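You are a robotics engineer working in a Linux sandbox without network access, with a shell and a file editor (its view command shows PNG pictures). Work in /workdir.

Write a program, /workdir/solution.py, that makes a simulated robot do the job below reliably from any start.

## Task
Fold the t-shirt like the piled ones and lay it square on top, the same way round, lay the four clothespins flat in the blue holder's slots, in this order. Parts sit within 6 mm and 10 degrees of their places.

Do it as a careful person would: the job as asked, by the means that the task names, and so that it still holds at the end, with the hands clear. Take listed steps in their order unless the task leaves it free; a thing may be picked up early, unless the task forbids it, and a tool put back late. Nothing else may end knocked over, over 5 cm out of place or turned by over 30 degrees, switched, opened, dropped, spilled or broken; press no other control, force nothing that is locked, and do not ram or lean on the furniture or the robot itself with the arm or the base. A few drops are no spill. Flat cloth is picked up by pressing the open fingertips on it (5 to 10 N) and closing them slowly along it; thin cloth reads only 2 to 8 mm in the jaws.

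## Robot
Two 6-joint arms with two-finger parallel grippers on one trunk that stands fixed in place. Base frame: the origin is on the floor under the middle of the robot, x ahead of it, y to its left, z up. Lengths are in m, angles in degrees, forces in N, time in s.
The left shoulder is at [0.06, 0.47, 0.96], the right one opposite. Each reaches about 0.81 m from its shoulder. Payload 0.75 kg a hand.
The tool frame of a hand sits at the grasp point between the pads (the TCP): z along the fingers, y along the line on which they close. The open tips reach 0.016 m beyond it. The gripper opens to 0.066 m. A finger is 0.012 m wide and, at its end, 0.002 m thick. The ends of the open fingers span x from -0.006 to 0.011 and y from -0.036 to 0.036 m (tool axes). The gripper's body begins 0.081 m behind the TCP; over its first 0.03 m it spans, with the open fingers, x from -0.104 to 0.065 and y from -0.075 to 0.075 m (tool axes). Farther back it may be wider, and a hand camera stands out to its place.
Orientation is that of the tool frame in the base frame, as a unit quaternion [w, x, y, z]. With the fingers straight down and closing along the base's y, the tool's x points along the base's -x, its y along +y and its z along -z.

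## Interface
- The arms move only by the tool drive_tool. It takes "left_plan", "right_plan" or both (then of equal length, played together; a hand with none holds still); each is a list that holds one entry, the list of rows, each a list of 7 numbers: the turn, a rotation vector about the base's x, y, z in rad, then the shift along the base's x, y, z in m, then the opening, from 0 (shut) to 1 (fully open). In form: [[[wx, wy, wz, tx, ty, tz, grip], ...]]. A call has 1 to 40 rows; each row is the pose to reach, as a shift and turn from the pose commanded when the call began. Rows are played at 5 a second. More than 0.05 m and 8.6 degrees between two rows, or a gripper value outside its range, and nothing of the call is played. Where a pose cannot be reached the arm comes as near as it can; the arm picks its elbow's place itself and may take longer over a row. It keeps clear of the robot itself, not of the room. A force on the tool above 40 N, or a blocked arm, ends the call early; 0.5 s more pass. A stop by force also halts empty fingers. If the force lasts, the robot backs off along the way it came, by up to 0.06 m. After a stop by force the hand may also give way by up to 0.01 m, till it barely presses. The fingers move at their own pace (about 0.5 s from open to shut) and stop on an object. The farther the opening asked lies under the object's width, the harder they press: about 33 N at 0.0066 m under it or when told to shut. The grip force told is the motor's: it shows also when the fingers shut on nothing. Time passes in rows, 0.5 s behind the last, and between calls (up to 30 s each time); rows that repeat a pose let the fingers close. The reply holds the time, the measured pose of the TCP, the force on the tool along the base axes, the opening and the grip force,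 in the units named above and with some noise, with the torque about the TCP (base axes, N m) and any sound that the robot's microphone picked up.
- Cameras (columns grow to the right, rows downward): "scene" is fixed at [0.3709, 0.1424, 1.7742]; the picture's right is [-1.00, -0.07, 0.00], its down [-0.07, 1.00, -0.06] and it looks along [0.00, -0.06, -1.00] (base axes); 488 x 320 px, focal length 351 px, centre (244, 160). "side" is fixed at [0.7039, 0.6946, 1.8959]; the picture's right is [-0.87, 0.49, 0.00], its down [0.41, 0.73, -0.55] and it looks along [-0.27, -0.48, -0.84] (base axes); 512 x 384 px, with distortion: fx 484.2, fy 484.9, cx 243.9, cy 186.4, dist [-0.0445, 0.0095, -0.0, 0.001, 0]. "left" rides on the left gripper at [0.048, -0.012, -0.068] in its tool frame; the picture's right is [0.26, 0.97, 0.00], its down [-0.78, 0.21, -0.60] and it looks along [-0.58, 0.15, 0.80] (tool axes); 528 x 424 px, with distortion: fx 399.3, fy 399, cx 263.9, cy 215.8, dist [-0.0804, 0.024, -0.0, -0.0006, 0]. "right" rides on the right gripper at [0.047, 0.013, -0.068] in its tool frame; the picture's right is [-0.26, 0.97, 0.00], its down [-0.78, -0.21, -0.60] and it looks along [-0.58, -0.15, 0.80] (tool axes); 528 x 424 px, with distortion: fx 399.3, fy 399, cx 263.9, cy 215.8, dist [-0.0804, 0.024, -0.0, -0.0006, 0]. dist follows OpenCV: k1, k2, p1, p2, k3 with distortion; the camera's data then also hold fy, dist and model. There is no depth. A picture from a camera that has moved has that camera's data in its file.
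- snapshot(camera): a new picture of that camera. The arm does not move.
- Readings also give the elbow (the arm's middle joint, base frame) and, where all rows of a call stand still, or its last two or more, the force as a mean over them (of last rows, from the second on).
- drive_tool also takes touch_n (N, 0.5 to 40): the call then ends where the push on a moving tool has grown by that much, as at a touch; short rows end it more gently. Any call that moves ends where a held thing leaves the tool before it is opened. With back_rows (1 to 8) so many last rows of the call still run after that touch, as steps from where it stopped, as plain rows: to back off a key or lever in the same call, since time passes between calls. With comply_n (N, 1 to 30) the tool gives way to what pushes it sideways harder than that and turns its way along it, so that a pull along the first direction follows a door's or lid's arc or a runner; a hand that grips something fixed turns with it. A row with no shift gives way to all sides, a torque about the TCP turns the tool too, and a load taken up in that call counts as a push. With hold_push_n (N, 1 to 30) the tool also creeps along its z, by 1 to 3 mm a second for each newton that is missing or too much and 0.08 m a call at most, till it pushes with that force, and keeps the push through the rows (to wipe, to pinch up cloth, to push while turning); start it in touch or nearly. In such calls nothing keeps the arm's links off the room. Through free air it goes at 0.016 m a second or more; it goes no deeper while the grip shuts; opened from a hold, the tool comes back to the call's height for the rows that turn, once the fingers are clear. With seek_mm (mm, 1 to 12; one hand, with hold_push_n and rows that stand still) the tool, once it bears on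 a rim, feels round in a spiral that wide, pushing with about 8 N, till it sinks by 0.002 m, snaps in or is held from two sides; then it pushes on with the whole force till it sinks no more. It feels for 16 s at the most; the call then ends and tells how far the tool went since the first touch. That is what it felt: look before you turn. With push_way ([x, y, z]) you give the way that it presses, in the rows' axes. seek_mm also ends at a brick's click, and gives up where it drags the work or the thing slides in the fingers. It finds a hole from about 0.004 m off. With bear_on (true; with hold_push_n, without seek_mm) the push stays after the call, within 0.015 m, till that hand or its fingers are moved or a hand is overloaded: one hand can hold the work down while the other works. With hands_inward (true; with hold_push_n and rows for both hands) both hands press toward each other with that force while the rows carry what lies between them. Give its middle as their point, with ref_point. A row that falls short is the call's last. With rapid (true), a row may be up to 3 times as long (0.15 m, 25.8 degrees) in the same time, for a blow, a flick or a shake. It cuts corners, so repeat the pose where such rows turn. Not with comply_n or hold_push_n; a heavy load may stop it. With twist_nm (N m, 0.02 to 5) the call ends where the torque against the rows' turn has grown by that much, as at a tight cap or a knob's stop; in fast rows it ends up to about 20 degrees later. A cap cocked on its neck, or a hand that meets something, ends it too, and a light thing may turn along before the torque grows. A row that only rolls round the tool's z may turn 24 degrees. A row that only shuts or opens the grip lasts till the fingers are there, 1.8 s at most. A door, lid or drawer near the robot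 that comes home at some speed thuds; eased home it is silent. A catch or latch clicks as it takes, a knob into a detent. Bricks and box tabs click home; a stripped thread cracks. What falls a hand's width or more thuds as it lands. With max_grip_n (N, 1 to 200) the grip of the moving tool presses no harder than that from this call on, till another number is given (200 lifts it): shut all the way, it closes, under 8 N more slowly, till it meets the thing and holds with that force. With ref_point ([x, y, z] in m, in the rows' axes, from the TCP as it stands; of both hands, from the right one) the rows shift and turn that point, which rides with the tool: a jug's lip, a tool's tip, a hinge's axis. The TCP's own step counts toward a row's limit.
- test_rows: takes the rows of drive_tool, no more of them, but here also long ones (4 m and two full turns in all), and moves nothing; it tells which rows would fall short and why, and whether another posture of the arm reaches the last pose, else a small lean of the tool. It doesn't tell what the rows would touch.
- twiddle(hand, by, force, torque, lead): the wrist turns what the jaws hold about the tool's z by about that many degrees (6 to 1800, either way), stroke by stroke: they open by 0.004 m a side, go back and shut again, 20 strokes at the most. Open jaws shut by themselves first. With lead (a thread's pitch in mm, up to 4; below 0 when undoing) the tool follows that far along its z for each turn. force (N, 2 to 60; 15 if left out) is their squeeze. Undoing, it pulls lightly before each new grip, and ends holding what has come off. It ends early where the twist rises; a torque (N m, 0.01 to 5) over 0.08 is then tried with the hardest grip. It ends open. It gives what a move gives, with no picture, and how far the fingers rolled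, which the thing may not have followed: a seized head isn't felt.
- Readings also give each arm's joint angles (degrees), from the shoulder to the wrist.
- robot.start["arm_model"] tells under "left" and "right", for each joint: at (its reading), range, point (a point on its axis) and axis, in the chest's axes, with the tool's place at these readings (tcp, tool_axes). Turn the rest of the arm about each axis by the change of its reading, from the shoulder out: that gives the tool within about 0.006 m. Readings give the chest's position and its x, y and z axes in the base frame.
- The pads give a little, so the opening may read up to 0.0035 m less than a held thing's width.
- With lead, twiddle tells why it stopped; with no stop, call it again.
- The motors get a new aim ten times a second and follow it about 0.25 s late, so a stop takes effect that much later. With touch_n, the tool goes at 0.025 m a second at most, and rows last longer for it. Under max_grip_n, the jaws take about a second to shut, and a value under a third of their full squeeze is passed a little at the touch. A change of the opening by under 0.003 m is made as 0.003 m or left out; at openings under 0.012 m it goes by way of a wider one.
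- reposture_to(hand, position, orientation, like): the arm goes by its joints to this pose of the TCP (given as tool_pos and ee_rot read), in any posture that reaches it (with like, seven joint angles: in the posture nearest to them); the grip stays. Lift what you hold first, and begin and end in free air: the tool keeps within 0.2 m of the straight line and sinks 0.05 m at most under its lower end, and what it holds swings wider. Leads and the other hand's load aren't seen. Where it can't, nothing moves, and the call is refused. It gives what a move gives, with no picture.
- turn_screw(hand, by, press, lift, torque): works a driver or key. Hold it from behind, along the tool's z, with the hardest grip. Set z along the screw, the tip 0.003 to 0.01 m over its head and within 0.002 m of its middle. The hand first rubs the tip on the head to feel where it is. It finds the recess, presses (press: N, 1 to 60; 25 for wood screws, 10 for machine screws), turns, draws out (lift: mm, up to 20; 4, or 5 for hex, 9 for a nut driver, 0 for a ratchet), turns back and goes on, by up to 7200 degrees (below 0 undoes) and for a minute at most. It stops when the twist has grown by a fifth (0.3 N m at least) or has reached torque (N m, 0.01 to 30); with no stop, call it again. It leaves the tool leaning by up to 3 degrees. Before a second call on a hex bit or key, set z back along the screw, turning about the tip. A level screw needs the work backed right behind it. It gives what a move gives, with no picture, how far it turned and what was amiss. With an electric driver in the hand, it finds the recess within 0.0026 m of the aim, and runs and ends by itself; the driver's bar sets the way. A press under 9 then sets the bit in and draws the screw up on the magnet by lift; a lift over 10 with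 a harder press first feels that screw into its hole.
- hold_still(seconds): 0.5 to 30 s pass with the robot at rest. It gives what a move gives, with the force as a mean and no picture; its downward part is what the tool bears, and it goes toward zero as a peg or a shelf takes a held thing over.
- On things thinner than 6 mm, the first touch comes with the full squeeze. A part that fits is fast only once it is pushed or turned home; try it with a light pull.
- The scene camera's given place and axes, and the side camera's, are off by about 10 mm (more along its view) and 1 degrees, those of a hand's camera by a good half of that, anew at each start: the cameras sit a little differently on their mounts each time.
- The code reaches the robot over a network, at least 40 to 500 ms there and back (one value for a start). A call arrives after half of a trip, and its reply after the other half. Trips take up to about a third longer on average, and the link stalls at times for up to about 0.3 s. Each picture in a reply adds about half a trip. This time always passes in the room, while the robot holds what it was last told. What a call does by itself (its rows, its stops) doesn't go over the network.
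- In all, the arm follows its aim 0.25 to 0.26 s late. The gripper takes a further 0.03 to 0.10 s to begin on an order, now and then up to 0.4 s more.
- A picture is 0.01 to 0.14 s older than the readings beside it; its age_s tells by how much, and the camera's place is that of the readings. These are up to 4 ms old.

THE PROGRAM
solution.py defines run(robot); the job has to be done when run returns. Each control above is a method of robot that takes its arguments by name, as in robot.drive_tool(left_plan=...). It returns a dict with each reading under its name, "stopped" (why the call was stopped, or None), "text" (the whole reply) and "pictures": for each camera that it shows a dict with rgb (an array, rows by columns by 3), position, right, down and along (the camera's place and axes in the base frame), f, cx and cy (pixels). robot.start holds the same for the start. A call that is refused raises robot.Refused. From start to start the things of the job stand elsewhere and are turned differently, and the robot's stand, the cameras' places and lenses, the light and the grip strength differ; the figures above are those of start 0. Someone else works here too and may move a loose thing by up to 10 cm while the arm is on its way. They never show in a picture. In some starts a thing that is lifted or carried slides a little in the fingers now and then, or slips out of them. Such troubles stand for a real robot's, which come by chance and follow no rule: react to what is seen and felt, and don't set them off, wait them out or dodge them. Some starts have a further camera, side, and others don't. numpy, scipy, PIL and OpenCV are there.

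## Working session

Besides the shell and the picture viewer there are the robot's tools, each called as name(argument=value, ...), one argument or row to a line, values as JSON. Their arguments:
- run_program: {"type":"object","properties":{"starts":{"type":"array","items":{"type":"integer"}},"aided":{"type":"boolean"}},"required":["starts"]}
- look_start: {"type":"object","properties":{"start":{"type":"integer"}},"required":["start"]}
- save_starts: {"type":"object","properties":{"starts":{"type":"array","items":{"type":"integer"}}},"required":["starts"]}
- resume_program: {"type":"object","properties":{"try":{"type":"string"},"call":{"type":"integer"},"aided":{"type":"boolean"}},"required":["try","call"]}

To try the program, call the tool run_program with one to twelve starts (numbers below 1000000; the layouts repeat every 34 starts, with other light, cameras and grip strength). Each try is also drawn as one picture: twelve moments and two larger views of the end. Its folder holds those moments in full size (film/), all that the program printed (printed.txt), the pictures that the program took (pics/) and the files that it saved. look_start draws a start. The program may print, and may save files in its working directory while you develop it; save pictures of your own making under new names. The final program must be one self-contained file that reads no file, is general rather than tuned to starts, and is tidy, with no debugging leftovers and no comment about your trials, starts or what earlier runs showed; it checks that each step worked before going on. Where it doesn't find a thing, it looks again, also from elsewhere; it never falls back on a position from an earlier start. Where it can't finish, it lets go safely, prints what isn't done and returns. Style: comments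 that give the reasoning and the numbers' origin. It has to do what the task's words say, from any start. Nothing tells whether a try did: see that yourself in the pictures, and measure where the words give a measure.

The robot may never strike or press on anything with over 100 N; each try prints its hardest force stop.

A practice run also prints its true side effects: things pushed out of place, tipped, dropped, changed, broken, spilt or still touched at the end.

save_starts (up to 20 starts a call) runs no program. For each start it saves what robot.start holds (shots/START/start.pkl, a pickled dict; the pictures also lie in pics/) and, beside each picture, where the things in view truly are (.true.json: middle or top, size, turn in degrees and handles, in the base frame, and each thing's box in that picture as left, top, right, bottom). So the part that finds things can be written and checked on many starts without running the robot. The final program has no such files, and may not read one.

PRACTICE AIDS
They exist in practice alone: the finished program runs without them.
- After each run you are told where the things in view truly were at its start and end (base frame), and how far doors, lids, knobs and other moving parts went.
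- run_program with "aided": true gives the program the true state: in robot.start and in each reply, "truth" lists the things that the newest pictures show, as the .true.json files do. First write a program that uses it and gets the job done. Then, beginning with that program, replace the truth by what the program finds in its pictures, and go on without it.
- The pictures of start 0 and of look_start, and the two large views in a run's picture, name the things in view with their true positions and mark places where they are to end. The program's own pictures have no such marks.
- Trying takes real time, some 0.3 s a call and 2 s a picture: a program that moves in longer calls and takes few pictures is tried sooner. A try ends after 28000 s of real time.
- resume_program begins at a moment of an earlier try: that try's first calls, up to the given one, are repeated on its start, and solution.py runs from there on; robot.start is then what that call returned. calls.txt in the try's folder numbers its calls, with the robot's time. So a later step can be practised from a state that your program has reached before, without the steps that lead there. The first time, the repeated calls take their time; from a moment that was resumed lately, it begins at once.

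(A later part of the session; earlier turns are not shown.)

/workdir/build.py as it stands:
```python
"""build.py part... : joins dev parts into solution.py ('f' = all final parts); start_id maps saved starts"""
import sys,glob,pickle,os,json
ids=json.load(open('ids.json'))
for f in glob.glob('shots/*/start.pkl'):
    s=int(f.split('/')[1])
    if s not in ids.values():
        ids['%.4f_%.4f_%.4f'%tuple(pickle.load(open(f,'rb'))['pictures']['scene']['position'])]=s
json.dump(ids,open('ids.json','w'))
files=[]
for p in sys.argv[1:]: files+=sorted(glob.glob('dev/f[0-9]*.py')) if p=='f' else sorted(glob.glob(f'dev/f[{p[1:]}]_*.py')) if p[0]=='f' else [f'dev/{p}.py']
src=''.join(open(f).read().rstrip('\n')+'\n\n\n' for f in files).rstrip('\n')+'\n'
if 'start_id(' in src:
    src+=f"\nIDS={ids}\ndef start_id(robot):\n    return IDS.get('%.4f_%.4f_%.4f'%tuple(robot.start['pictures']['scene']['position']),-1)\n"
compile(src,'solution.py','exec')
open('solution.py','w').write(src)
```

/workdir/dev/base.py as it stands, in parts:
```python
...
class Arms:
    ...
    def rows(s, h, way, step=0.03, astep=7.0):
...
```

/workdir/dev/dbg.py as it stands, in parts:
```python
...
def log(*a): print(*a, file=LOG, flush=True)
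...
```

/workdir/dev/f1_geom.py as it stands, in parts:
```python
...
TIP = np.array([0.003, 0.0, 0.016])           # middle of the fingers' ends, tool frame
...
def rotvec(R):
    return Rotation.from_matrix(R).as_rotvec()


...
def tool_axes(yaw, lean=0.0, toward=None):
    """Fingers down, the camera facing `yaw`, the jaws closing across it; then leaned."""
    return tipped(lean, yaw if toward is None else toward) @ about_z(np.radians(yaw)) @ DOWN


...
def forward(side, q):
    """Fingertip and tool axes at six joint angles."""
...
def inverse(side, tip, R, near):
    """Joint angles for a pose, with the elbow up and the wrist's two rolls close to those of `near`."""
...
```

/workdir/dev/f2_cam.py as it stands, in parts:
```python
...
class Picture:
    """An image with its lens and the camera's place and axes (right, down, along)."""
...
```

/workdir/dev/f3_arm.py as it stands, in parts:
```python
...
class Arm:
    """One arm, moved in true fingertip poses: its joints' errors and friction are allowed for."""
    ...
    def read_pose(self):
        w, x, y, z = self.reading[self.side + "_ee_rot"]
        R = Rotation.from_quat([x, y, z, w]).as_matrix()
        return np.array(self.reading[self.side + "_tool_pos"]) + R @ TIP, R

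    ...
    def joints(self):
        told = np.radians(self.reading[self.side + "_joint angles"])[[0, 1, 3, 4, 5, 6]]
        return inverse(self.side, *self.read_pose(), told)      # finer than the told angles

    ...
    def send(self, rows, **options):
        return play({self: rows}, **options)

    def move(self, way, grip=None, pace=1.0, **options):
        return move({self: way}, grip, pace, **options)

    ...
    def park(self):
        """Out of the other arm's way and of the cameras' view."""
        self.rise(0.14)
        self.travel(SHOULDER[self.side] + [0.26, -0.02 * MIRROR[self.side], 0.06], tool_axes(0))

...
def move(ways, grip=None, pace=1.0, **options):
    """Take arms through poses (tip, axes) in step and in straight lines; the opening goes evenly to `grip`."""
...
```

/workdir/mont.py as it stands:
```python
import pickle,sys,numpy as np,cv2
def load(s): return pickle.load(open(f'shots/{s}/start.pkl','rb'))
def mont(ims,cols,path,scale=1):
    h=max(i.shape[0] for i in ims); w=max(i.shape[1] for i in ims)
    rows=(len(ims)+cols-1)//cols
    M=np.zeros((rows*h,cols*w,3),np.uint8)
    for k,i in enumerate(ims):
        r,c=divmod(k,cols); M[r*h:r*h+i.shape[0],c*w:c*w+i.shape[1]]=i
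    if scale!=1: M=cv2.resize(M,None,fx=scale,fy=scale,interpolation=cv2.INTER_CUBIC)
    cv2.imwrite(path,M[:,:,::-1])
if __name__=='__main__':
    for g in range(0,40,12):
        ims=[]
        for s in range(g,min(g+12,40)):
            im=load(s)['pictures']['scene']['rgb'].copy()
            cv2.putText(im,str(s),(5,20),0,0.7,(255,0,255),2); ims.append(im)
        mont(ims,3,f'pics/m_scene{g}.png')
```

run_program(
  starts=[0,4,8,18,24,33],
  aided=true,
)

```text
start 0: the program ran to its end; ended at 158 s after 100 calls; force stops 0; side effects: none; picture: runs/019_start0/film.png
truly, at the start (base frame, m): orange t-shirt middle [0.581, 0.391, 0.742], its own corners (two of the hem, then the upper outer ends) [[0.353, 0.22, 0.742], [0.346, 0.553, 0.742], [0.691, 0.646, 0.743], [0.701, 0.141, 0.743]], the middle of its top edge [0.784, 0.395, 0.742], 100% lying open; blue holder middle [0.405, -0.156, 0.746], turned -85.0 degrees; clothespin middle [0.363, -0.016, 0.748], turned 87.0 degrees; clothespin middle [0.309, -0.093, 0.748], turned 89.0 degrees; clothespin middle [0.469, -0.035, 0.748], turned 138.0 degrees; clothespin middle [0.467, 0.111, 0.748], turned -178.0 degrees; folded orange t-shirt middle [0.677, -0.062, 0.771], turned -59.0 degrees; folded orange t-shirt middle [0.682, -0.057, 0.75], turned -61.0 degrees
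truly, at the end (base frame, m): orange t-shirt middle [0.581, 0.391, 0.742], its own corners (two of the hem, then the upper outer ends) [[0.353, 0.22, 0.742], [0.346, 0.553, 0.742], [0.691, 0.646, 0.743], [0.701, 0.141, 0.743]], the middle of its top edge [0.784, 0.395, 0.742], 100% lying open; blue holder middle [0.404, -0.157, 0.746], turned -85.0 degrees; clothespin middle [0.407, -0.138, 0.757], turned 5.0 degrees; clothespin middle [0.309, -0.093, 0.748], turned 89.0 degrees; clothespin middle [0.469, -0.035, 0.748], turned 138.0 degrees; clothespin middle [0.401, -0.108, 0.754], turned -177.0 degrees; mustard pot middle [0.397, 0.729, 0.757], turned 90.0 degrees

start 4: the program ran to its end; ended at 219 s after 118 calls; force stops 0; side effects: none; picture: runs/019_start4/film.png
truly, at the start (base frame, m): orange t-shirt middle [0.58, 0.223, 0.742], its own corners (two of the hem, then the upper outer ends) [[0.338, 0.072, 0.742], [0.36, 0.404, 0.742], [0.711, 0.467, 0.743], [0.678, -0.037, 0.743]], the middle of its top edge [0.782, 0.209, 0.742], 100% lying open; blue holder middle [0.375, -0.303, 0.746], turned -95.0 degrees; clothespin middle [0.343, -0.095, 0.748], turned 103.0 degrees; clothespin middle [0.403, -0.045, 0.748], turned -66.0 degrees; clothespin middle [0.42, -0.161, 0.748], turned -99.0 degrees; clothespin middle [0.466, -0.215, 0.748], turned -87.0 degrees; folded orange t-shirt middle [0.614, -0.224, 0.771], turned -90.0 degrees; folded orange t-shirt middle [0.624, -0.221, 0.75], turned -92.0 degrees
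truly, at the end (base frame, m): orange t-shirt middle [0.58, 0.223, 0.742], its own corners (two of the hem, then the upper outer ends) [[0.338, 0.072, 0.742], [0.36, 0.404, 0.742], [0.711, 0.467, 0.743], [0.678, -0.037, 0.743]], the middle of its top edge [0.782, 0.209, 0.742], 100% lying open; blue holder middle [0.376, -0.302, 0.746], turned -95.0 degrees; clothespin middle [0.38, -0.317, 0.76], turned -5.0 degrees; clothespin middle [0.376, -0.349, 0.758], turned 175.0 degrees; clothespin middle [0.386, -0.284, 0.758], turned 176.0 degrees; clothespin middle [0.466, -0.215, 0.748], turned -87.0 degrees; mustard pot middle [0.397, 0.579, 0.757], turned 90.0 degrees; pepper pot middle [0.357, 0.634, 0.768], turned 90.0 degrees; salt pot middle [0.432, 0.634, 0.768], turned 90.0 degrees; egg spoon middle [0.395, 0.685, 0.748], turned -88.0 degrees; egg spoon middle [0.395, 0.734, 0.748], turned -92.0 degrees; egg cup middle [0.359, 0.797, 0.758], turned 90.0 degrees; egg cup middle [0.431, 0.797, 0.758], turned 90.0 degrees

start 8: the program ran to its end; ended at 225 s after 129 calls; force stops 0; side effects: none; picture: runs/019_start8/film.png
truly, at the start (base frame, m): orange t-shirt middle [0.529, 0.226, 0.742], its own corners (two of the hem, then the upper outer ends) [[0.289, 0.071, 0.742], [0.306, 0.404, 0.742], [0.656, 0.472, 0.743], [0.631, -0.032, 0.743]], the middle of its top edge [0.732, 0.216, 0.742], 100% lying open; blue holder middle [0.374, -0.328, 0.746], turned 3.0 degrees; clothespin middle [0.285, -0.097, 0.748], turned -122.0 degrees; clothespin middle [0.346, -0.082, 0.748], turned -99.0 degrees; clothespin middle [0.37, -0.189, 0.748], turned 106.0 degrees; clothespin middle [0.428, -0.154, 0.748], turned -96.0 degrees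; folded orange t-shirt middle [0.666, -0.239, 0.771], turned -80.0 degrees; folded orange t-shirt middle [0.677, -0.228, 0.75], turned -83.0 degrees
truly, at the end (base frame, m): orange t-shirt middle [0.529, 0.226, 0.742], its own corners (two of the hem, then the upper outer ends) [[0.289, 0.071, 0.742], [0.306, 0.404, 0.742], [0.656, 0.472, 0.743], [0.631, -0.032, 0.743]], the middle of its top edge [0.732, 0.216, 0.742], 100% lying open; blue holder middle [0.374, -0.329, 0.746], turned 3.0 degrees; clothespin middle [0.424, -0.326, 0.754], turned -87.0 degrees; clothespin middle [0.391, -0.328, 0.754], turned -86.0 degrees; clothespin middle [0.36, -0.317, 0.758], turned 90.0 degrees; clothespin middle [0.324, -0.332, 0.753], turned -87.0 degrees; mustard pot middle [0.347, 0.579, 0.757], turned 90.0 degrees; pepper pot middle [0.307, 0.634, 0.768], turned 90.0 degrees; salt pot middle [0.382, 0.634, 0.768], turned 90.0 degrees; egg spoon middle [0.344, 0.686, 0.748], turned -88.0 degrees; egg spoon middle [0.344, 0.734, 0.748], turned -92.0 degrees

start 18: the program ran to its end; ended at 178 s after 95 calls; force stops 0; side effects: none; picture: runs/019_start18/film.png
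truly, at the start (base frame, m): orange t-shirt middle [0.47, 0.326, 0.742], its own corners (two of the hem, then the upper outer ends) [[0.23, 0.172, 0.742], [0.248, 0.505, 0.742], [0.599, 0.571, 0.743], [0.571, 0.068, 0.743]], the middle of its top edge [0.672, 0.315, 0.742], 100% lying open; blue holder middle [0.283, -0.195, 0.746], turned -92.0 degrees; clothespin middle [0.401, -0.199, 0.748], turned -113.0 degrees; clothespin middle [0.281, 0.02, 0.748], turned -68.0 degrees; clothespin middle [0.348, -0.021, 0.748], turned 95.0 degrees; clothespin middle [0.399, 0.018, 0.748], turned -74.0 degrees; folded orange t-shirt middle [0.584, -0.099, 0.771], turned -115.0 degrees; folded orange t-shirt middle [0.593, -0.094, 0.75], turned -117.0 degrees
truly, at the end (base frame, m): orange t-shirt middle [0.47, 0.326, 0.742], its own corners (two of the hem, then the upper outer ends) [[0.23, 0.172, 0.742], [0.248, 0.505, 0.742], [0.599, 0.571, 0.743], [0.571, 0.068, 0.743]], the middle of its top edge [0.672, 0.315, 0.742], 100% lying open; blue holder middle [0.284, -0.197, 0.746], turned -93.0 degrees; clothespin middle [0.401, -0.199, 0.748], turned -113.0 degrees; clothespin middle [0.282, 0.021, 0.748], turned -67.0 degrees; clothespin middle [0.29, -0.178, 0.758], turned -2.0 degrees; clothespin middle [0.218, 0.067, 0.748], turned 113.0 degrees

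start 24: the program ran to its end; ended at 106 s after 47 calls; force stops 0; side effects: none; picture: runs/019_start24/film.png
truly, at the start (base frame, m): orange t-shirt middle [0.503, 0.28, 0.742], its own corners (two of the hem, then the upper outer ends) [[0.286, 0.094, 0.742], [0.258, 0.426, 0.742], [0.596, 0.541, 0.743], [0.639, 0.038, 0.743]], the middle of its top edge [0.705, 0.297, 0.742], 100% lying open; blue holder middle [0.308, -0.233, 0.746], turned 22.0 degrees; clothespin middle [0.234, -0.026, 0.748], turned 75.0 degrees; clothespin middle [0.293, -0.071, 0.748], turned -89.0 degrees; clothespin middle [0.37, -0.014, 0.748], turned 102.0 degrees; clothespin middle [0.503, -0.037, 0.748], turned 16.0 degrees; folded orange t-shirt middle [0.527, -0.201, 0.771], turned -86.0 degrees; folded orange t-shirt middle [0.54, -0.195, 0.75], turned -88.0 degrees
truly, at the end (base frame, m): orange t-shirt middle [0.503, 0.28, 0.742], its own corners (two of the hem, then the upper outer ends) [[0.286, 0.094, 0.742], [0.258, 0.426, 0.742], [0.596, 0.541, 0.743], [0.639, 0.038, 0.743]], the middle of its top edge [0.705, 0.297, 0.742], 100% lying open; blue holder middle [0.308, -0.233, 0.746], turned 22.0 degrees; clothespin middle [0.234, -0.026, 0.748], turned 75.0 degrees; clothespin middle [0.293, -0.071, 0.748], turned -89.0 degrees; clothespin middle [0.37, -0.014, 0.748], turned 102.0 degrees; clothespin middle [0.503, -0.037, 0.748], turned 16.0 degrees; mustard pot middle [0.297, 0.629, 0.757], turned 90.0 degrees; pepper pot middle [0.257, 0.684, 0.768], turned 90.0 degrees; egg spoon middle [0.294, 0.736, 0.748], turned -88.0 degrees; egg spoon middle [0.294, 0.784, 0.748], turned -92.0 degrees; folded orange t-shirt middle [0.527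, -0.201, 0.771], turned -86.0 degrees; folded orange t-shirt middle [0.54, -0.195, 0.75], turned -88.0 degrees
ERR TypeError('cannot unpack non-iterable NoneType object')

start 33: the program ran to its end; ended at 210 s after 125 calls; force stops 0; side effects: ps pin0 is still touched; picture: runs/019_start33/film.png
truly, at the start (base frame, m): orange t-shirt middle [0.438, 0.225, 0.742], its own corners (two of the hem, then the upper outer ends) [[0.209, 0.056, 0.742], [0.204, 0.389, 0.742], [0.55, 0.479, 0.743], [0.556, -0.023, 0.743]], the middle of its top edge [0.641, 0.228, 0.742], 100% lying open; blue holder middle [0.286, -0.255, 0.746], turned -79.0 degrees; clothespin middle [0.251, -0.063, 0.748], turned 94.0 degrees; clothespin middle [0.302, -0.114, 0.748], turned -94.0 degrees; clothespin middle [0.354, -0.117, 0.748], turned 87.0 degrees; clothespin middle [0.411, -0.098, 0.748], turned -64.0 degrees; folded orange t-shirt middle [0.604, -0.144, 0.771], turned -105.0 degrees; folded orange t-shirt middle [0.614, -0.143, 0.75], turned -107.0 degrees
truly, at the end (base frame, m): orange t-shirt middle [0.438, 0.225, 0.742], its own corners (two of the hem, then the upper outer ends) [[0.209, 0.056, 0.742], [0.204, 0.389, 0.742], [0.55, 0.479, 0.743], [0.556, -0.023, 0.743]], the middle of its top edge [0.641, 0.228, 0.742], 100% lying open; blue holder middle [0.282, -0.254, 0.746], turned -65.0 degrees; clothespin middle [0.313, -0.488, 1.032], turned -1.0 degrees; clothespin middle [0.303, -0.254, 0.76], turned -97.0 degrees; clothespin middle [0.229, -0.169, 0.747], turned 21.0 degrees; clothespin middle [0.436, -0.195, 0.748], turned -63.0 degrees; mustard pot middle [0.297, 0.629, 0.757], turned 90.0 degrees; salt pot middle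 [0.332, 0.684, 0.768], turned 90.0 degrees; pepper pot middle [0.257, 0.684, 0.768], turned 90.0 degrees; egg spoon middle [0.294, 0.736, 0.748], turned -88.0 degrees; egg spoon middle [0.294, 0.784, 0.748], turned -92.0 degrees
```

```bash
cd /workdir; for s in 8 33; do echo == $s; grep -v "  pic" runs/019_start$s/log.txt | sed -E 's/ +/ /g' | cut -c1-230; done; grep -v "  pic" runs/019_start24/log.txt | cut -c1-200 | head -20;  grep -h "^shirt\|^pile" runs/019*/log.txt
```

```text
== 8
== C
 SHORT right 0.025 [ 0.32 -0.49 1.02] []
shirt (-1.9, 2.8, np.float64(0.8)) [-1.6 -0.8 1. 2.2 0.2 -1.4] [ 0.3 -0.9 0.6 1.7 -1.3 -0.7]
== S
1 H None P None [(-2.6, 1.1, np.float64(0.2)), (-2.1, 0.7, np.float64(0.6)), (3.1, -3.2, np.float64(1.2))]
2 H None P None [(-2.6, 1.1, np.float64(0.2)), (-2.1, 0.7, np.float64(0.6)), (3.1, -3.2, np.float64(1.2))]
3 H (5.3, 1.4, np.float64(1.0)) P None [(-2.7, 2.2, np.float64(0.3)), (1.1, -2.4, np.float64(1.2)), (-1.9, 0.6, np.float64(-0.1)), (-1.5, 0.4, np.float64(-0.6)), (-12.1, -36.3, np.float64(-65.5))]
4 H (5.3, 1.4, np.float64(1.0)) P (-7.8, 3.3, np.float64(-0.1)) [(-2.7, 2.2, np.float64(0.3)), (1.1, -2.4, np.float64(1.2)), (-1.9, 0.6, np.float64(-0.1)), (-1.5, 0.4, np.float64(-0.6)), (-12.1, -36.3, np.float64(-65.5))]
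== P
pile (16.7, 3.3, np.float64(-0.2))
pile (15.3, 12.9, np.float64(-0.7))
pile (11.4, 4.1, np.float64(0.2))
== K0_
picked t=112.1 r tip=[ 425.7 -148.3 791.3] z=[-0.01 -0.01 -1. ] q=[ 41. 39. 81. -2. 62. -43.] F=[-0.7 -0.3 -2.8] gap=0.0139 
held (array([ 0.0004, -0. , 0.0045]), np.float64(-1.0))
holder 322 (-3.1, 4.4, np.float64(0.8)) (2.2, 5.7, np.float64(1.8)) [[0.285, -0.097, 0.748], [0.346, -0.082, 0.748], [0.37, -0.189, 0.748], [0.351, -0.393, 0.898]] [ 0.3517 -0.3841 0.8913]
 SHORT right 0.01 [ 0.33 -0.326 0.747] stopped in row 1 (right hand): the force on the tool changed by as much as was asked; the []
put t=127.2 r tip=[ 332.1 -326.5 824.5] z=[-0.01 -0.01 -1. ] q=[ 28. 8. 126. -2. 48. -66.] F=[-0.8 -0.7 -1.7] gap=0.0248 
true [((-1.7, 44.1, 0.0), 0.757, 41)]
seen [(0.1, 44.8, np.float64(-7.5))]
== K1_
picked t=140.7 r tip=[ 370.2 -185.4 796.3] z=[-0. -0. -1.] q=[ 43. 28. 101. -2. 53. -62.] F=[-1.2 -0.6 -2.4] gap=0.0136 
held (array([-0.0018, 0. , 0.0057]), np.float64(1.0))
holder 275 (1.5, 12.1, np.float64(-3.4)) (4.2, 17.8, np.float64(-1.6)) [[0.285, -0.097, 0.748], [0.346, -0.082, 0.748], [0.347, -0.384, 0.89], [0.329, -0.332, 0.757]] [ 0.3477 -0.3771 0.8856]
 SHORT right 0.009 [ 0.361 -0.312 0.749] stopped in row 1 (right hand): the force on the tool changed by as much as was asked; the []
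put t=155.8 r tip=[ 361.9 -309. 827.3] z=[-0.01 -0. -1. ] q=[ 28. 13. 119. -2. 50. -62.] F=[-1.3 0. -2.3] gap=0.0247 
true [((12.7, 13.4, -1.0), 0.76, 27), ((-1.7, 44.1, 0.0), 0.757, 41)]
seen []
== K2_
picked t=169.8 r tip=[342.6 -77.1 794.1] z=[-0.01 -0.01 -1. ] q=[ 54. 38. 82. -2. 62. -27.] F=[ 0.1 -0.5 -2.3] gap=0.0138 
held (array([ 0.0001, -0. , 0.0037]), np.float64(-1.0))
holder 412 (-1.0, -14.1, np.float64(3.7)) (2.8, 3.7, np.float64(2.1)) [[0.285, -0.097, 0.748], [0.349, -0.366, 0.898], [0.359, -0.316, 0.76], [0.329, -0.332, 0.757]] [ 0.3493 -0.3598 0.8919]
 SHORT right 0.011 [ 0.391 -0.323 0.747] stopped in row 1 (right hand): the force on the tool changed by as much as was asked; the []
put t=184.2 r tip=[ 386.3 -323.8 824.5] z=[-0.02 -0. -1. ] q=[ 24. 16. 115. -1. 52. -70.] F=[-1. -0.1 -2.3] gap=0.0248 
true [((0.2, -16.0, 1.0), 0.754, 0), ((12.8, 14.4, -2.0), 0.76, 26), ((-0.4, 50.1, 1.0), 0.753, 90)]
seen [(2.9, 49.2, np.float64(0.2))]
== K3_
picked t=202.2 r tip=[284.6 -97.4 795.1] z=[-0. -0.02 -1. ] q=[59. 31. 96. -2. 55. -0.] F=[ 0.2 -0.2 -2.4] gap=0.0138 
held (array([-0.0014, -0. , 0.0056]), np.float64(-1.0))
holder 321 (1.6, -0.5, np.float64(-0.6)) (1.5, 4.4, np.float64(1.5)) [[0.348, -0.382, 0.891], [0.392, -0.328, 0.754], [0.361, -0.317, 0.76], [0.326, -0.332, 0.753]] [ 0.3474 -0.3766 0.887 ]
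 SHORT right 0.01 [ 0.423 -0.322 0.749] stopped in row 1 (right hand): the force on the tool changed by as much as was asked; the []
put t=218.5 r tip=[ 422.3 -321.7 824.2] z=[-0.01 -0. -1. ] q=[ 22. 20. 107. -2. 55. -71.] F=[-0.6 -0.2 -3. ] gap=0.0248 
true [((0.4, -50.1, 0.0), 0.754, 0), ((0.1, -17.0, 1.0), 0.754, 0), ((12.7, 13.4, -3.0), 0.758, 5), ((-0.4, 50.1, 0.0), 0.753, 90)]
seen [(-2.1, -52.7, np.float64(-2.1)), (2.8, 53.0, np.float64(2.0))]
== 33
== C
shirt (-6.1, 0.3, np.float64(0.5)) [-0.2 -0.5 0.8 -0.5 1. -0.2] [ 1.1 -0.2 0.3 -1.3 -1. 1.4]
== S
1 H (2.5, -0.4, np.float64(0.8)) P None [(1.8, -1.3, np.float64(0.4)), (-1.6, 1.5, np.float64(0.5))]
2 H (2.5, -0.4, np.float64(0.8)) P None [(-2.0, -0.2, np.float64(-0.3)), (1.8, -1.3, np.float64(0.4)), (-1.6, 1.5, np.float64(0.5))]
3 H (1.6, 0.4, np.float64(0.9)) P None [(0.9, 1.2, np.float64(-0.6)), (0.1, -0.9, np.float64(-0.5)), (0.4, 0.6, np.float64(0.5)), (-2.0, -0.2, np.float64(-0.3))]
4 H (1.6, 0.4, np.float64(0.9)) P (5.3, 8.9, np.float64(-1.6)) [(-0.7, 0.0, np.float64(-0.2)), (2.0, 1.4, np.float64(2.3)), (0.1, -0.9, np.float64(-0.5)), (0.4, 0.6, np.float64(0.5))]
== P
pile (4.0, 10.7, np.float64(-0.9))
pile (3.9, 12.8, np.float64(-1.4))
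pile (0.6, -3.2, np.float64(1.9))
== K0_
picked t=110.6 r tip=[407.3 -91.9 794.7] z=[-0.01 -0.02 -1. ] q=[ 47. 43. 72. 1. 67. -71.] F=[ 0.5 -0.3 -2.3] gap=0.0 
held None
== K1_
picked t=120.4 r tip=[ 354. -111.5 795.7] z=[-0.01 -0. -1. ] q=[ 50. 34. 89. 2. 58. -38.] F=[ 0.2 0.4 -2.9] gap=0.0135 
held (array([-0.0013, -0. , 0.0039]), np.float64(-1.0))
holder 312 (-1.5, 2.9, np.float64(0.1)) (0.0, 3.2, np.float64(1.0)) [[0.251, -0.063, 0.748], [0.302, -0.114, 0.748], [0.227, -0.224, 0.897], [0.436, -0.195, 0.748]] [ 0.2303 -0.2241 0.8912]
 SHORT right 0.003 [ 0.285 -0.24 0.747] stopped in row 1 (right hand): the force on the tool changed by as much as was asked; the []
put t=138.4 r tip=[ 283.7 -240.4 816.3] z=[-0.01 -0.01 -1. ] q=[ 44. 11. 124. 1. 47. 32.] F=[-0.1 0.4 -4.4] gap=0.0158 
true [((-9.1, 31.9, -2.0), 0.877, 16)]
seen []
== K2_
picked t=156.6 r tip=[ 297.4 -114.1 797. ] z=[-0. -0.01 -1. ] q=[ 55. 28. 99. 1. 54. -25.] F=[-0.7 -0.6 -1.7] gap=0.0135 
held (array([ 0.0007, -0. , 0.0056]), np.float64(-1.0))
holder 326 (-0.6, -2.5, np.float64(1.4)) (-0.1, 2.6, np.float64(0.4)) [[0.251, -0.063, 0.748], [0.234, -0.228, 0.893], [0.229, -0.169, 0.747], [0.436, -0.195, 0.748]] [ 0.2327 -0.2288 0.8892]
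 SHORT right 0.005 [ 0.291 -0.269 0.749] stopped in row 1 (right hand): the force on the tool changed by as much as was asked; the []
put t=169.8 r tip=[ 291.2 -270. 821.7] z=[-0.01 -0. -1. ] q=[ 39. 8. 127. 2. 47. 25.] F=[-0.1 -0.4 -1.8] gap=0.0248 
true [((6.6, -15.9, 0.0), 0.758, 5)]
seen []
== K3_
picked t=186.8 r tip=[248.2 -60. 793.6] z=[-0.01 -0.01 -1. ] q=[ 64. 32. 93. 1. 57. -31.] F=[ 0.2 0.7 -2.3] gap=0.0135 
held (array([ 0.0001, -0. , 0.0048]), np.float64(1.0))
holder 301 (0.7, 0.7, np.float64(-0.2)) (-0.3, 3.6, np.float64(0.2)) [[0.224, -0.231, 0.893], [0.294, -0.27, 0.758], [0.229, -0.169, 0.747], [0.436, -0.195, 0.748]] [ 0.2273 -0.2308 0.8886]
 SHORT right 0.005 [ 0.298 -0.299 0.748] stopped in row 1 (right hand): the force on the tool changed by as much as was asked; the []
put t=204.5 r tip=[ 299.8 -298.5 821.4] z=[-0.01 -0.01 -1. ] q=[ 34. 6. 129. 1. 46. 21.] F=[ 0.5 -0.3 -4.3] gap=0.0191 
true [((-7.2, 34.3, -12.0), 0.877, 15), ((19.0, -8.9, 58.0), 0.76, 90)]
seen []
== C
shirt (-2.4, 4.4, np.float64(1.0)) [-1.1 -0.9  1.2 -0.2  0.4  2.8] [ 2.1  0.4 -0.5 -3.  -2.3  3.9]
== S
1 H None P None [(3.8, -3.0, np.float64(0.6)), (-1.8, 2.9, np.float64(1.2))]
2 H None P (-12.2, 9.5, np.float64(-1.5)) [(3.8, -3.0, np.float64(0.6)), (-1.8, 2.9, np.float64(1.2))]
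3 H (7.2, -0.3, np.float64(0.6)) P (-12.9, 6.9, np.float64(4.0)) [(5.4, -4.6, np.float64(0.8)), (-3.3, 4.3, np.float64(1.7))]
4 H (7.2, -0.3, np.float64(0.6)) P (-12.0, 4.5, np.float64(1.1)) [(6.8, 6.1, np.float64(0.1)), (5.4, -4.6, np.float64(0.8)), (-3.3, 4.3, np.float64(1.7))]
5 H (7.5, 0.2, np.float64(1.0)) P (-12.1, 4.5, np.float64(1.1)) [(11.0, 8.5, np.float64(0.6)), (5.4, -4.6, np.float64(0.8)), (-3.3, 4.3, np.float64(1.7))]
6 H (6.6, 1.3, np.float64(0.3)) P (-12.2, 4.7, np.float64(1.6)) [(11.0, 8.5, np.float64(0.6)), (5.4, -4.6, np.float64(0.8)), (-3.3, 4.3, np.float64(1.7))]
7 H (6.2, 1.1, np.float64(0.2)) P (-10.6, 4.1, np.float64(1.4)) [(6.7, 4.6, np.float64(0.3)), (5.4, -4.6, np.float64(0.8)), (-3.3, 4.3, np.float64(1.7))]
8 H (6.2, 1.1, np.float64(0.2)) P (-11.6, 4.2, np.float64(1.3)) [(6.7, 4.6, np.float64(0.3)), (5.4, -4.6, np.float64(0.8)), (-3.3, 4.3, np.float64(1.7))]
9 H (6.2, 1.1, np.float64(0.2)) P (-11.6, 4.2, np.float64(1.3)) [(5.3, -3.2, np.float64(1.4)), (6.7, 4.6, np.float64(0.3)), (-3.3, 4.3, np.float64(1.7))]
Traceback (most recent call last):
  File "solution.py", line 795, in run
    try: job(robot)
         ~~~^^^^^^^
  File "solution.py", line 813, in run
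    pins, H, P = scan(R, S, wanted)
    ^^^^^^^^^^
TypeError: cannot unpack non-iterable NoneType object
shirt (16.8, -9.5, np.float64(-1.2)) [ 0.2  0.3 -0.6  2.7 -4.3  1. ] [-1.6 -0.5  0.6  0.   1.7 -1.4]
pile (15.7, -18.0, np.float64(-5.4))
pile (-17.3, -14.2, np.float64(2.7))
pile (8.3, -18.6, np.float64(-2.2))
shirt (1.6, 2.3, np.float64(0.4)) [ 0.3 -0.3  0.4 -2.2 -0.9  0.3] [ 0.1 -0.5  0.2  1.1 -1.6  1.3]
pile (14.2, 7.2, np.float64(6.2))
pile (7.5, 18.6, np.float64(-1.3))
pile (4.9, 4.0, np.float64(3.4))
shirt (-2.4, 4.4, np.float64(1.0)) [-1.1 -0.9  1.2 -0.2  0.4  2.8] [ 2.1  0.4 -0.5 -3.  -2.3  3.9]
shirt (-6.1, 0.3, np.float64(0.5)) [-0.2 -0.5  0.8 -0.5  1.  -0.2] [ 1.1 -0.2  0.3 -1.3 -1.   1.4]
pile (4.0, 10.7, np.float64(-0.9))
pile (3.9, 12.8, np.float64(-1.4))
pile (0.6, -3.2, np.float64(1.9))
shirt (-3.9, -6.3, np.float64(-1.0)) [ 0.8 -0.6  0.7  1.  -1.   1.1] [ 0.3 -0.2  0.4 -2.7  3.5  3.5]
pile (-2.1, -4.4, np.float64(-2.8))
pile (-2.7, -1.0, np.float64(-2.2))
pile (-5.9, -11.7, np.float64(-0.9))
shirt (-1.9, 2.8, np.float64(0.8)) [-1.6 -0.8  1.   2.2  0.2 -1.4] [ 0.3 -0.9  0.6  1.7 -1.3 -0.7]
pile (16.7, 3.3, np.float64(-0.2))
pile (15.3, 12.9, np.float64(-0.7))
pile (11.4, 4.1, np.float64(0.2))
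```

```bash
cd /workdir; cat > t.py <<'E'
import pickle,sys,glob
for f in sorted(glob.glob('dev/f[1-5]*.py')): exec(open(f).read())
from mont import mont
ims=[]
for f in ['24/S0','24/S2','8/K3_2','8/K3_1','33/K2_2','0/P0']:
    p=Picture(pickle.load(open(f'runs/019_start{f}.pkl','rb'))['pic']); k=p.kinds
    m=np.stack([k['wood']*255,k['table']*120+k['cloth']*255,k['holder']*255],-1).astype(np.uint8)
    ims+=[p.rgb,m]
mont([cv2.resize(i,None,fx=.6,fy=.6,interpolation=cv2.INTER_AREA) for i in ims],4,'pics/a.png')
E
python3 t.py
```

```text
(no output)
```

View /workdir/pics/a.png

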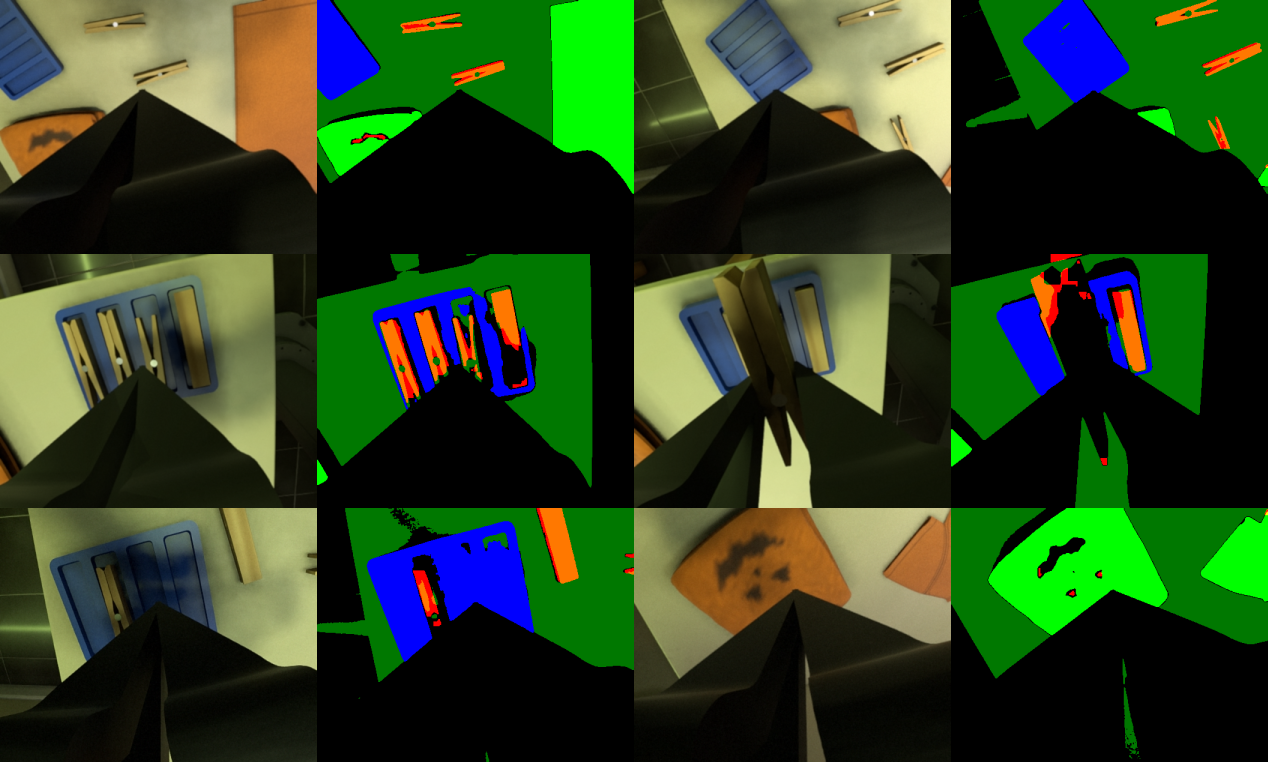

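```bash
cd /workdir; cat > t.py <<'E'
import pickle,glob,numpy as np
np.set_printoptions(suppress=True,linewidth=170,precision=2)
for s in [0,4,8,18,33]:
    J=pickle.load(open(f'runs/019_start{s}/joints.pkl','rb')); print('start',s)
    J=[j for j in J if j['side']=='right' and j['ok']]
    rev=[[] for _ in range(6)]; con=[[] for _ in range(6)]
    for j in J:
        if np.linalg.norm(j['d'])>0.05: continue
        d=np.degrees(j['goal']-j['q0']); e=np.degrees(j['goal']-j['q']); s0=np.degrees(j['s0'])
        for k in range(6):
            if abs(d[k])>0.8: (rev if s0[k]*d[k]<0 else con)[k].append(e[k]*np.sign(d[k]))
    print(' rev',[f'{np.mean(r):.2f}±{np.std(r):.2f}({len(r)})' if r else '-' for r in rev])
    print(' con',[f'{np.mean(r):.2f}±{np.std(r):.2f}({len(r)})' if r else '-' for r in con])
J=pickle.load(open(f'runs/019_start8/joints.pkl','rb'))
for j in J[-32:]:
    print(np.round(j['d']*1000).astype(int),'miss',(j['miss']*1000).round(1),'dq',np.degrees(j['goal']-j['q0']).round(1),'e',np.degrees(j['goal']-j['q']).round(2),j['ok'],'t' if j['opt'] else '')
E
python3 t.py
```

```text
start 0
 rev ['0.10±0.00(1)', '1.62±1.17(2)', '0.92±0.00(1)', '-', '-0.56±0.69(4)', '-']
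 con ['-', '-0.04±0.19(8)', '-0.50±0.50(3)', '0.47±0.96(4)', '-0.48±0.44(6)', '-0.19±0.83(5)']
start 4
 rev ['0.11±0.00(1)', '-0.09±0.63(7)', '-0.19±0.50(3)', '-', '-0.21±0.23(4)', '-']
 con ['0.01±0.12(2)', '-0.09±0.69(10)', '-0.50±1.65(4)', '0.67±0.75(3)', '-0.37±0.66(11)', '0.10±0.72(4)']
start 8
 rev ['-0.33±0.08(3)', '-0.10±0.63(4)', '-0.98±0.68(3)', '0.41±0.37(2)', '-0.51±0.53(11)', '0.01±0.40(3)']
 con ['-0.30±0.10(2)', '0.15±0.46(18)', '0.09±0.40(3)', '0.04±0.15(2)', '-0.21±0.31(10)', '0.28±0.39(4)']
start 18
 rev ['0.07±0.17(2)', '-0.14±0.69(5)', '-0.51±0.49(2)', '1.10±0.00(1)', '-0.25±0.75(8)', '-0.72±0.00(1)']
 con ['-', '0.02±0.22(7)', '-', '-0.78±0.80(2)', '-0.53±0.11(3)', '0.12±0.00(1)']
start 33
 rev ['-0.24±0.00(1)', '0.20±0.64(9)', '0.09±0.46(5)', '0.66±0.00(1)', '-0.35±0.22(7)', '-0.34±0.00(1)']
 con ['-', '0.04±0.46(12)', '0.17±0.17(2)', '0.08±0.15(3)', '-0.25±0.23(13)', '0.03±0.48(6)']
[ 0 -5 -1] miss [1.6 0.3 0.7] dq [-0.2 -0.   0.4 -0.6  0.4  0.2] e [ 0.15 -0.09  0.36 -0.05 -0.23 -0.23] True 
[ -2   0 -19] miss [-1.3  0.7 -0.7] dq [ 0.2  2.   0.5 -0.1 -2.4 -0.2] e [-0.25  0.08 -0.33  0.21  0.47 -0.05] True t
[ 0  0 56] miss [-1.2 -0.1 -5.9] dq [-0.  -6.1 -1.   0.   7.1 -0. ] e [-0.02 -0.97  0.51 -0.22 -0.34  0.26] True 
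[  -1 -290   86] miss [ 7.6  6.9 12.3] dq [-33.7 -39.2  42.5  -0.1  -4.  -43.3] e [ 0.41  0.5   2.16 -1.85 -1.42  0.91] True 
[ 41  37 -90] miss [-5.   0.6  1.6] dq [  4.2  19.9  -6.5  -1.9 -12.2   1. ] e [-0.27  0.88 -1.05 -0.35  0.29  0.82] True 
[  5  -1 -29] miss [ 1.8 -1.4 -0.2] dq [-0.3  4.7 -0.3 -0.3 -4.3  0.8] e [ 0.28  0.06 -0.16  0.12  0.55 -0.03] True 
[ -2   1 -12] miss [1.8 2.3 1. ] dq [ 0.3  1.8  0.   0.1 -1.4 -0. ] e [-0.24 -0.03  0.36  0.06 -0.04 -0.46] True 
[-2 -2 -1] miss [ 3.3 -0.1 -0.2] dq [-0.2 -0.   0.4  0.1 -0.  -0.5] e [ 0.29 -0.07  0.07 -0.18  0.73  0.17] True 
[-3  0  0] miss [-0.2  0.9 -0.1] dq [ 0.3 -0.1  0.1 -0.2  0.7  0.2] e [-0.18 -0.07  0.09  0.12 -0.09 -0.04] True 
[  0  -1 -16] miss [ 1.6  1.7 10.3] dq [-0.2  2.4  0.2  0.1 -2.7 -0. ] e [-0.22  1.53  0.17  0.21 -1.26 -0.42] False t
[ 0  0 70] miss [-4.9 -2.4 -2.7] dq [-0.1 -9.7 -2.3  0.2 12.2 -0.4] e [ 0.15 -0.13 -0.48 -0.27 -0.47  0.63] True 
[-42 -20  46] miss [ 1.7 -0.3  1.7] dq [  9.   -8.8   3.9 -15.1  11.9  17.3] e [0.12 0.19 0.13 0.18 0.02 0.48] True 
[-95 240 -65] miss [-0.6 -1.1 -1.2] dq [ 29.1  18.8 -15.9  15.  -10.6  59.2] e [-0.62 -0.49  0.55  1.5  -1.01 -1.67] True 
[ 38  10 -20] miss [ 3.  -0.3 -1. ] dq [-4.4  5.8 -5.7  1.5 -1.  -8.3] e [ 0.4  -0.27  0.27 -0.12  0.07 -0.58] True 
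[ -3   0 -21] miss [ 0.6  2.2 -0.2] dq [ 0.4  2.4  0.7 -0.1 -3.  -0.6] e [-0.02 -0.26  0.46 -0.17 -0.06  0.66] True 
[-1 -2  0] miss [-1.5  0.3 -2.7] dq [-0.  -0.3  0.5 -0.2 -0.1  0.7] e [-0.15 -0.27 -0.15 -0.1   0.39  0.48] True 
[1 0 3] miss [ 0.8 -3.3 -2. ] dq [-0.2 -0.3 -0.1 -0.1  0.4  0.5] e [ 0.3  -0.31  0.09  0.05 -0.53 -0.34] True 
[-1  3  2] miss [-1.6  0.4 -1.9] dq [ 0.3 -0.3  0.1  0.  -0.5 -0.3] e [-0.19 -0.13 -0.22 -0.04  0.42 -0.17] True 
[  2   0 -16] miss [2.7 0.7 3.8] dq [-0.2  2.1 -0.1 -0.  -2.  -0.2] e [ 0.31  0.63 -0.27 -0.15  0.44  0.11] True t
[-3 -1 -4] miss [-1.5 -0.1 -0.3] dq [ 0.3  0.6 -0.3 -0.1  0.4  0.1] e [-0.14  0.07 -0.21 -0.05  0.12  0.  ] True 
[ 0  0 54] miss [-1.8 -1.  -4.9] dq [ 0.  -6.6 -1.   0.   7.5 -0.1] e [-0.07 -0.66  0.03 -0.14 -0.04  0.02] True 
[  60 -285   84] miss [2.7 6.3 7.4] dq [-41.5 -31.9  28.9   0.3   2.1 -76.3] e [ 0.38 -0.65  2.43 -2.22 -2.88  1.63] True 
[ 76  54 -83] miss [-4.9 -0.7 -2.2] dq [  5.4  23.2 -14.   -2.2 -10.2   7.2] e [ 0.03  0.18 -0.87 -0.51  0.27  1.06] True 
[  5   1 -25] miss [ 1.3 -0.6  1.9] dq [ 0.   3.7 -0.1 -0.5 -4.   1.1] e [-0.01  0.19  0.17  0.43 -0.25 -0.18] True 
[ -1   1 -14] miss [ 1.7 -0.1  0.6] dq [-0.   1.8  0.4  0.4 -2.1 -0.2] e [-0.07  0.23 -0.29  0.49  0.79 -0.27] True 
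[-2  0 -1] miss [-2.3 -2.9 -2.3] dq [-0.1  0.2 -0.3  0.5  0.8 -0.3] e [ 0.33 -0.15 -0.37 -0.17  0.04  0.13] True 
[2 3 2] miss [-0.7 -0.6 -1.7] dq [ 0.3 -0.1 -0.4 -0.2  0.   0.1] e [ 0.16 -0.25  0.01 -0.32 -0.03  0.23] True 
[1 1 2] miss [ 0.4  1.1 -1.4] dq [ 0.2 -0.2  0.  -0.3 -0.   0.2] e [-0.24 -0.21  0.02  0.29  0.35 -0.61] True 
[  0  -1 -15] miss [4.2 2.  8.8] dq [-0.2  2.1  0.1  0.3 -2.  -0.6] e [-0.04  1.24  0.06  0.03 -0.1  -0.17] False t
[ 0  0 70] miss [-2.4 -0.2 -3.3] dq [ 0.  -8.7 -2.5 -0.  11.7 -0.1] e [-0.06 -0.46 -0.04 -0.11 -0.25  0.07] True 
[-77 -22  46] miss [3.4 1.6 5.4] dq [ 10.7 -13.4  11.4 -14.9   9.5  18.5] e [-0.2   0.43  0.65  0.42 -0.45  0.29] True 
[ -29 -148  144] miss [-1.5 -1.2  3. ] dq [-37.9 -23.6  -5.4  15.2  21.4  49.4] e [-0.5  -0.51  0.99  0.97 -1.64 -0.97] True 
```

```bash
cd /workdir; cat > dev/y2.py <<'E'
@guarded
def run(robot):
    rd = dict(robot.start); L, R = Arm(robot, 'left', rd), Arm(robot, 'right', rd); rng = np.random.default_rng(1); D = []
    L.park()
    log(robot.start['text'][:1500])
    def rec(tag):
        D.append(dict(tag=tag, c=cmd.copy(), q=R.joints, F=R.force, M=np.array(rd['right_torque']), t=rd['clock'], tip=R.read_pose()))
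    cmd = R.joints
    def go(goal, still, tag):
        nonlocal cmd
        t0, R0 = forward('right', cmd); t1, R1 = forward('right', goal)
        n = int(max(np.linalg.norm(t1 - t0) / 0.03, np.degrees(abs(goal - cmd)).max() / 4)) + 1; rows = []
        for k in range(1, n + 1):
            t, Rk = forward('right', cmd + (goal - cmd) * k / n); rows.append([*rotvec(Rk @ R0.T), *(t - Rk @ TIP - t0 + R0 @ TIP), 1])
        R.send(rows + rows[-1:] * still); cmd = goal; rec(tag)
    for tip, ax in ((np.array([0.35, -0.25, 0.83]), tool_axes(40)), (np.array([0.56, -0.1, 0.86]), tool_axes(0, 15)), (np.array([0.3, -0.02, 0.84]), tool_axes(90))):
        base = inverse('right', tip, ax, np.zeros(6)); go(base, 0, 'long')
        for k in range(3): R.send([[0] * 6 + [1]]); rec('wait')
        for k in range(26):
            size = [0.3, 0.6, 1.0, 2.0][k % 4]
            go(base + np.clip(cmd - base + np.radians(rng.uniform(-size, size, 6)), -0.04, 0.04), 0, 'step')
            if k % 5 == 0: R.send([[0] * 6 + [1]] * 3); rec('wait')
    log(rd['text'])
    R.move([(np.array([0.3, -0.02, 0.78]), tool_axes(90))]); R.move([(np.array([0.3, 0.1, 0.77]), tool_axes(90))])
    R.send([[0] * 6 + [1]] * 10, hold_push_n=4, push_way=[0, 0, -1]); log(rd['text'])
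    R.move([(np.array([0.3, -0.02, 0.88]), tool_axes(90))])
    pickle.dump(D, open('D.pkl', 'wb'))
E
python3 build.py f dbg y2
```

```text
(no output)
```

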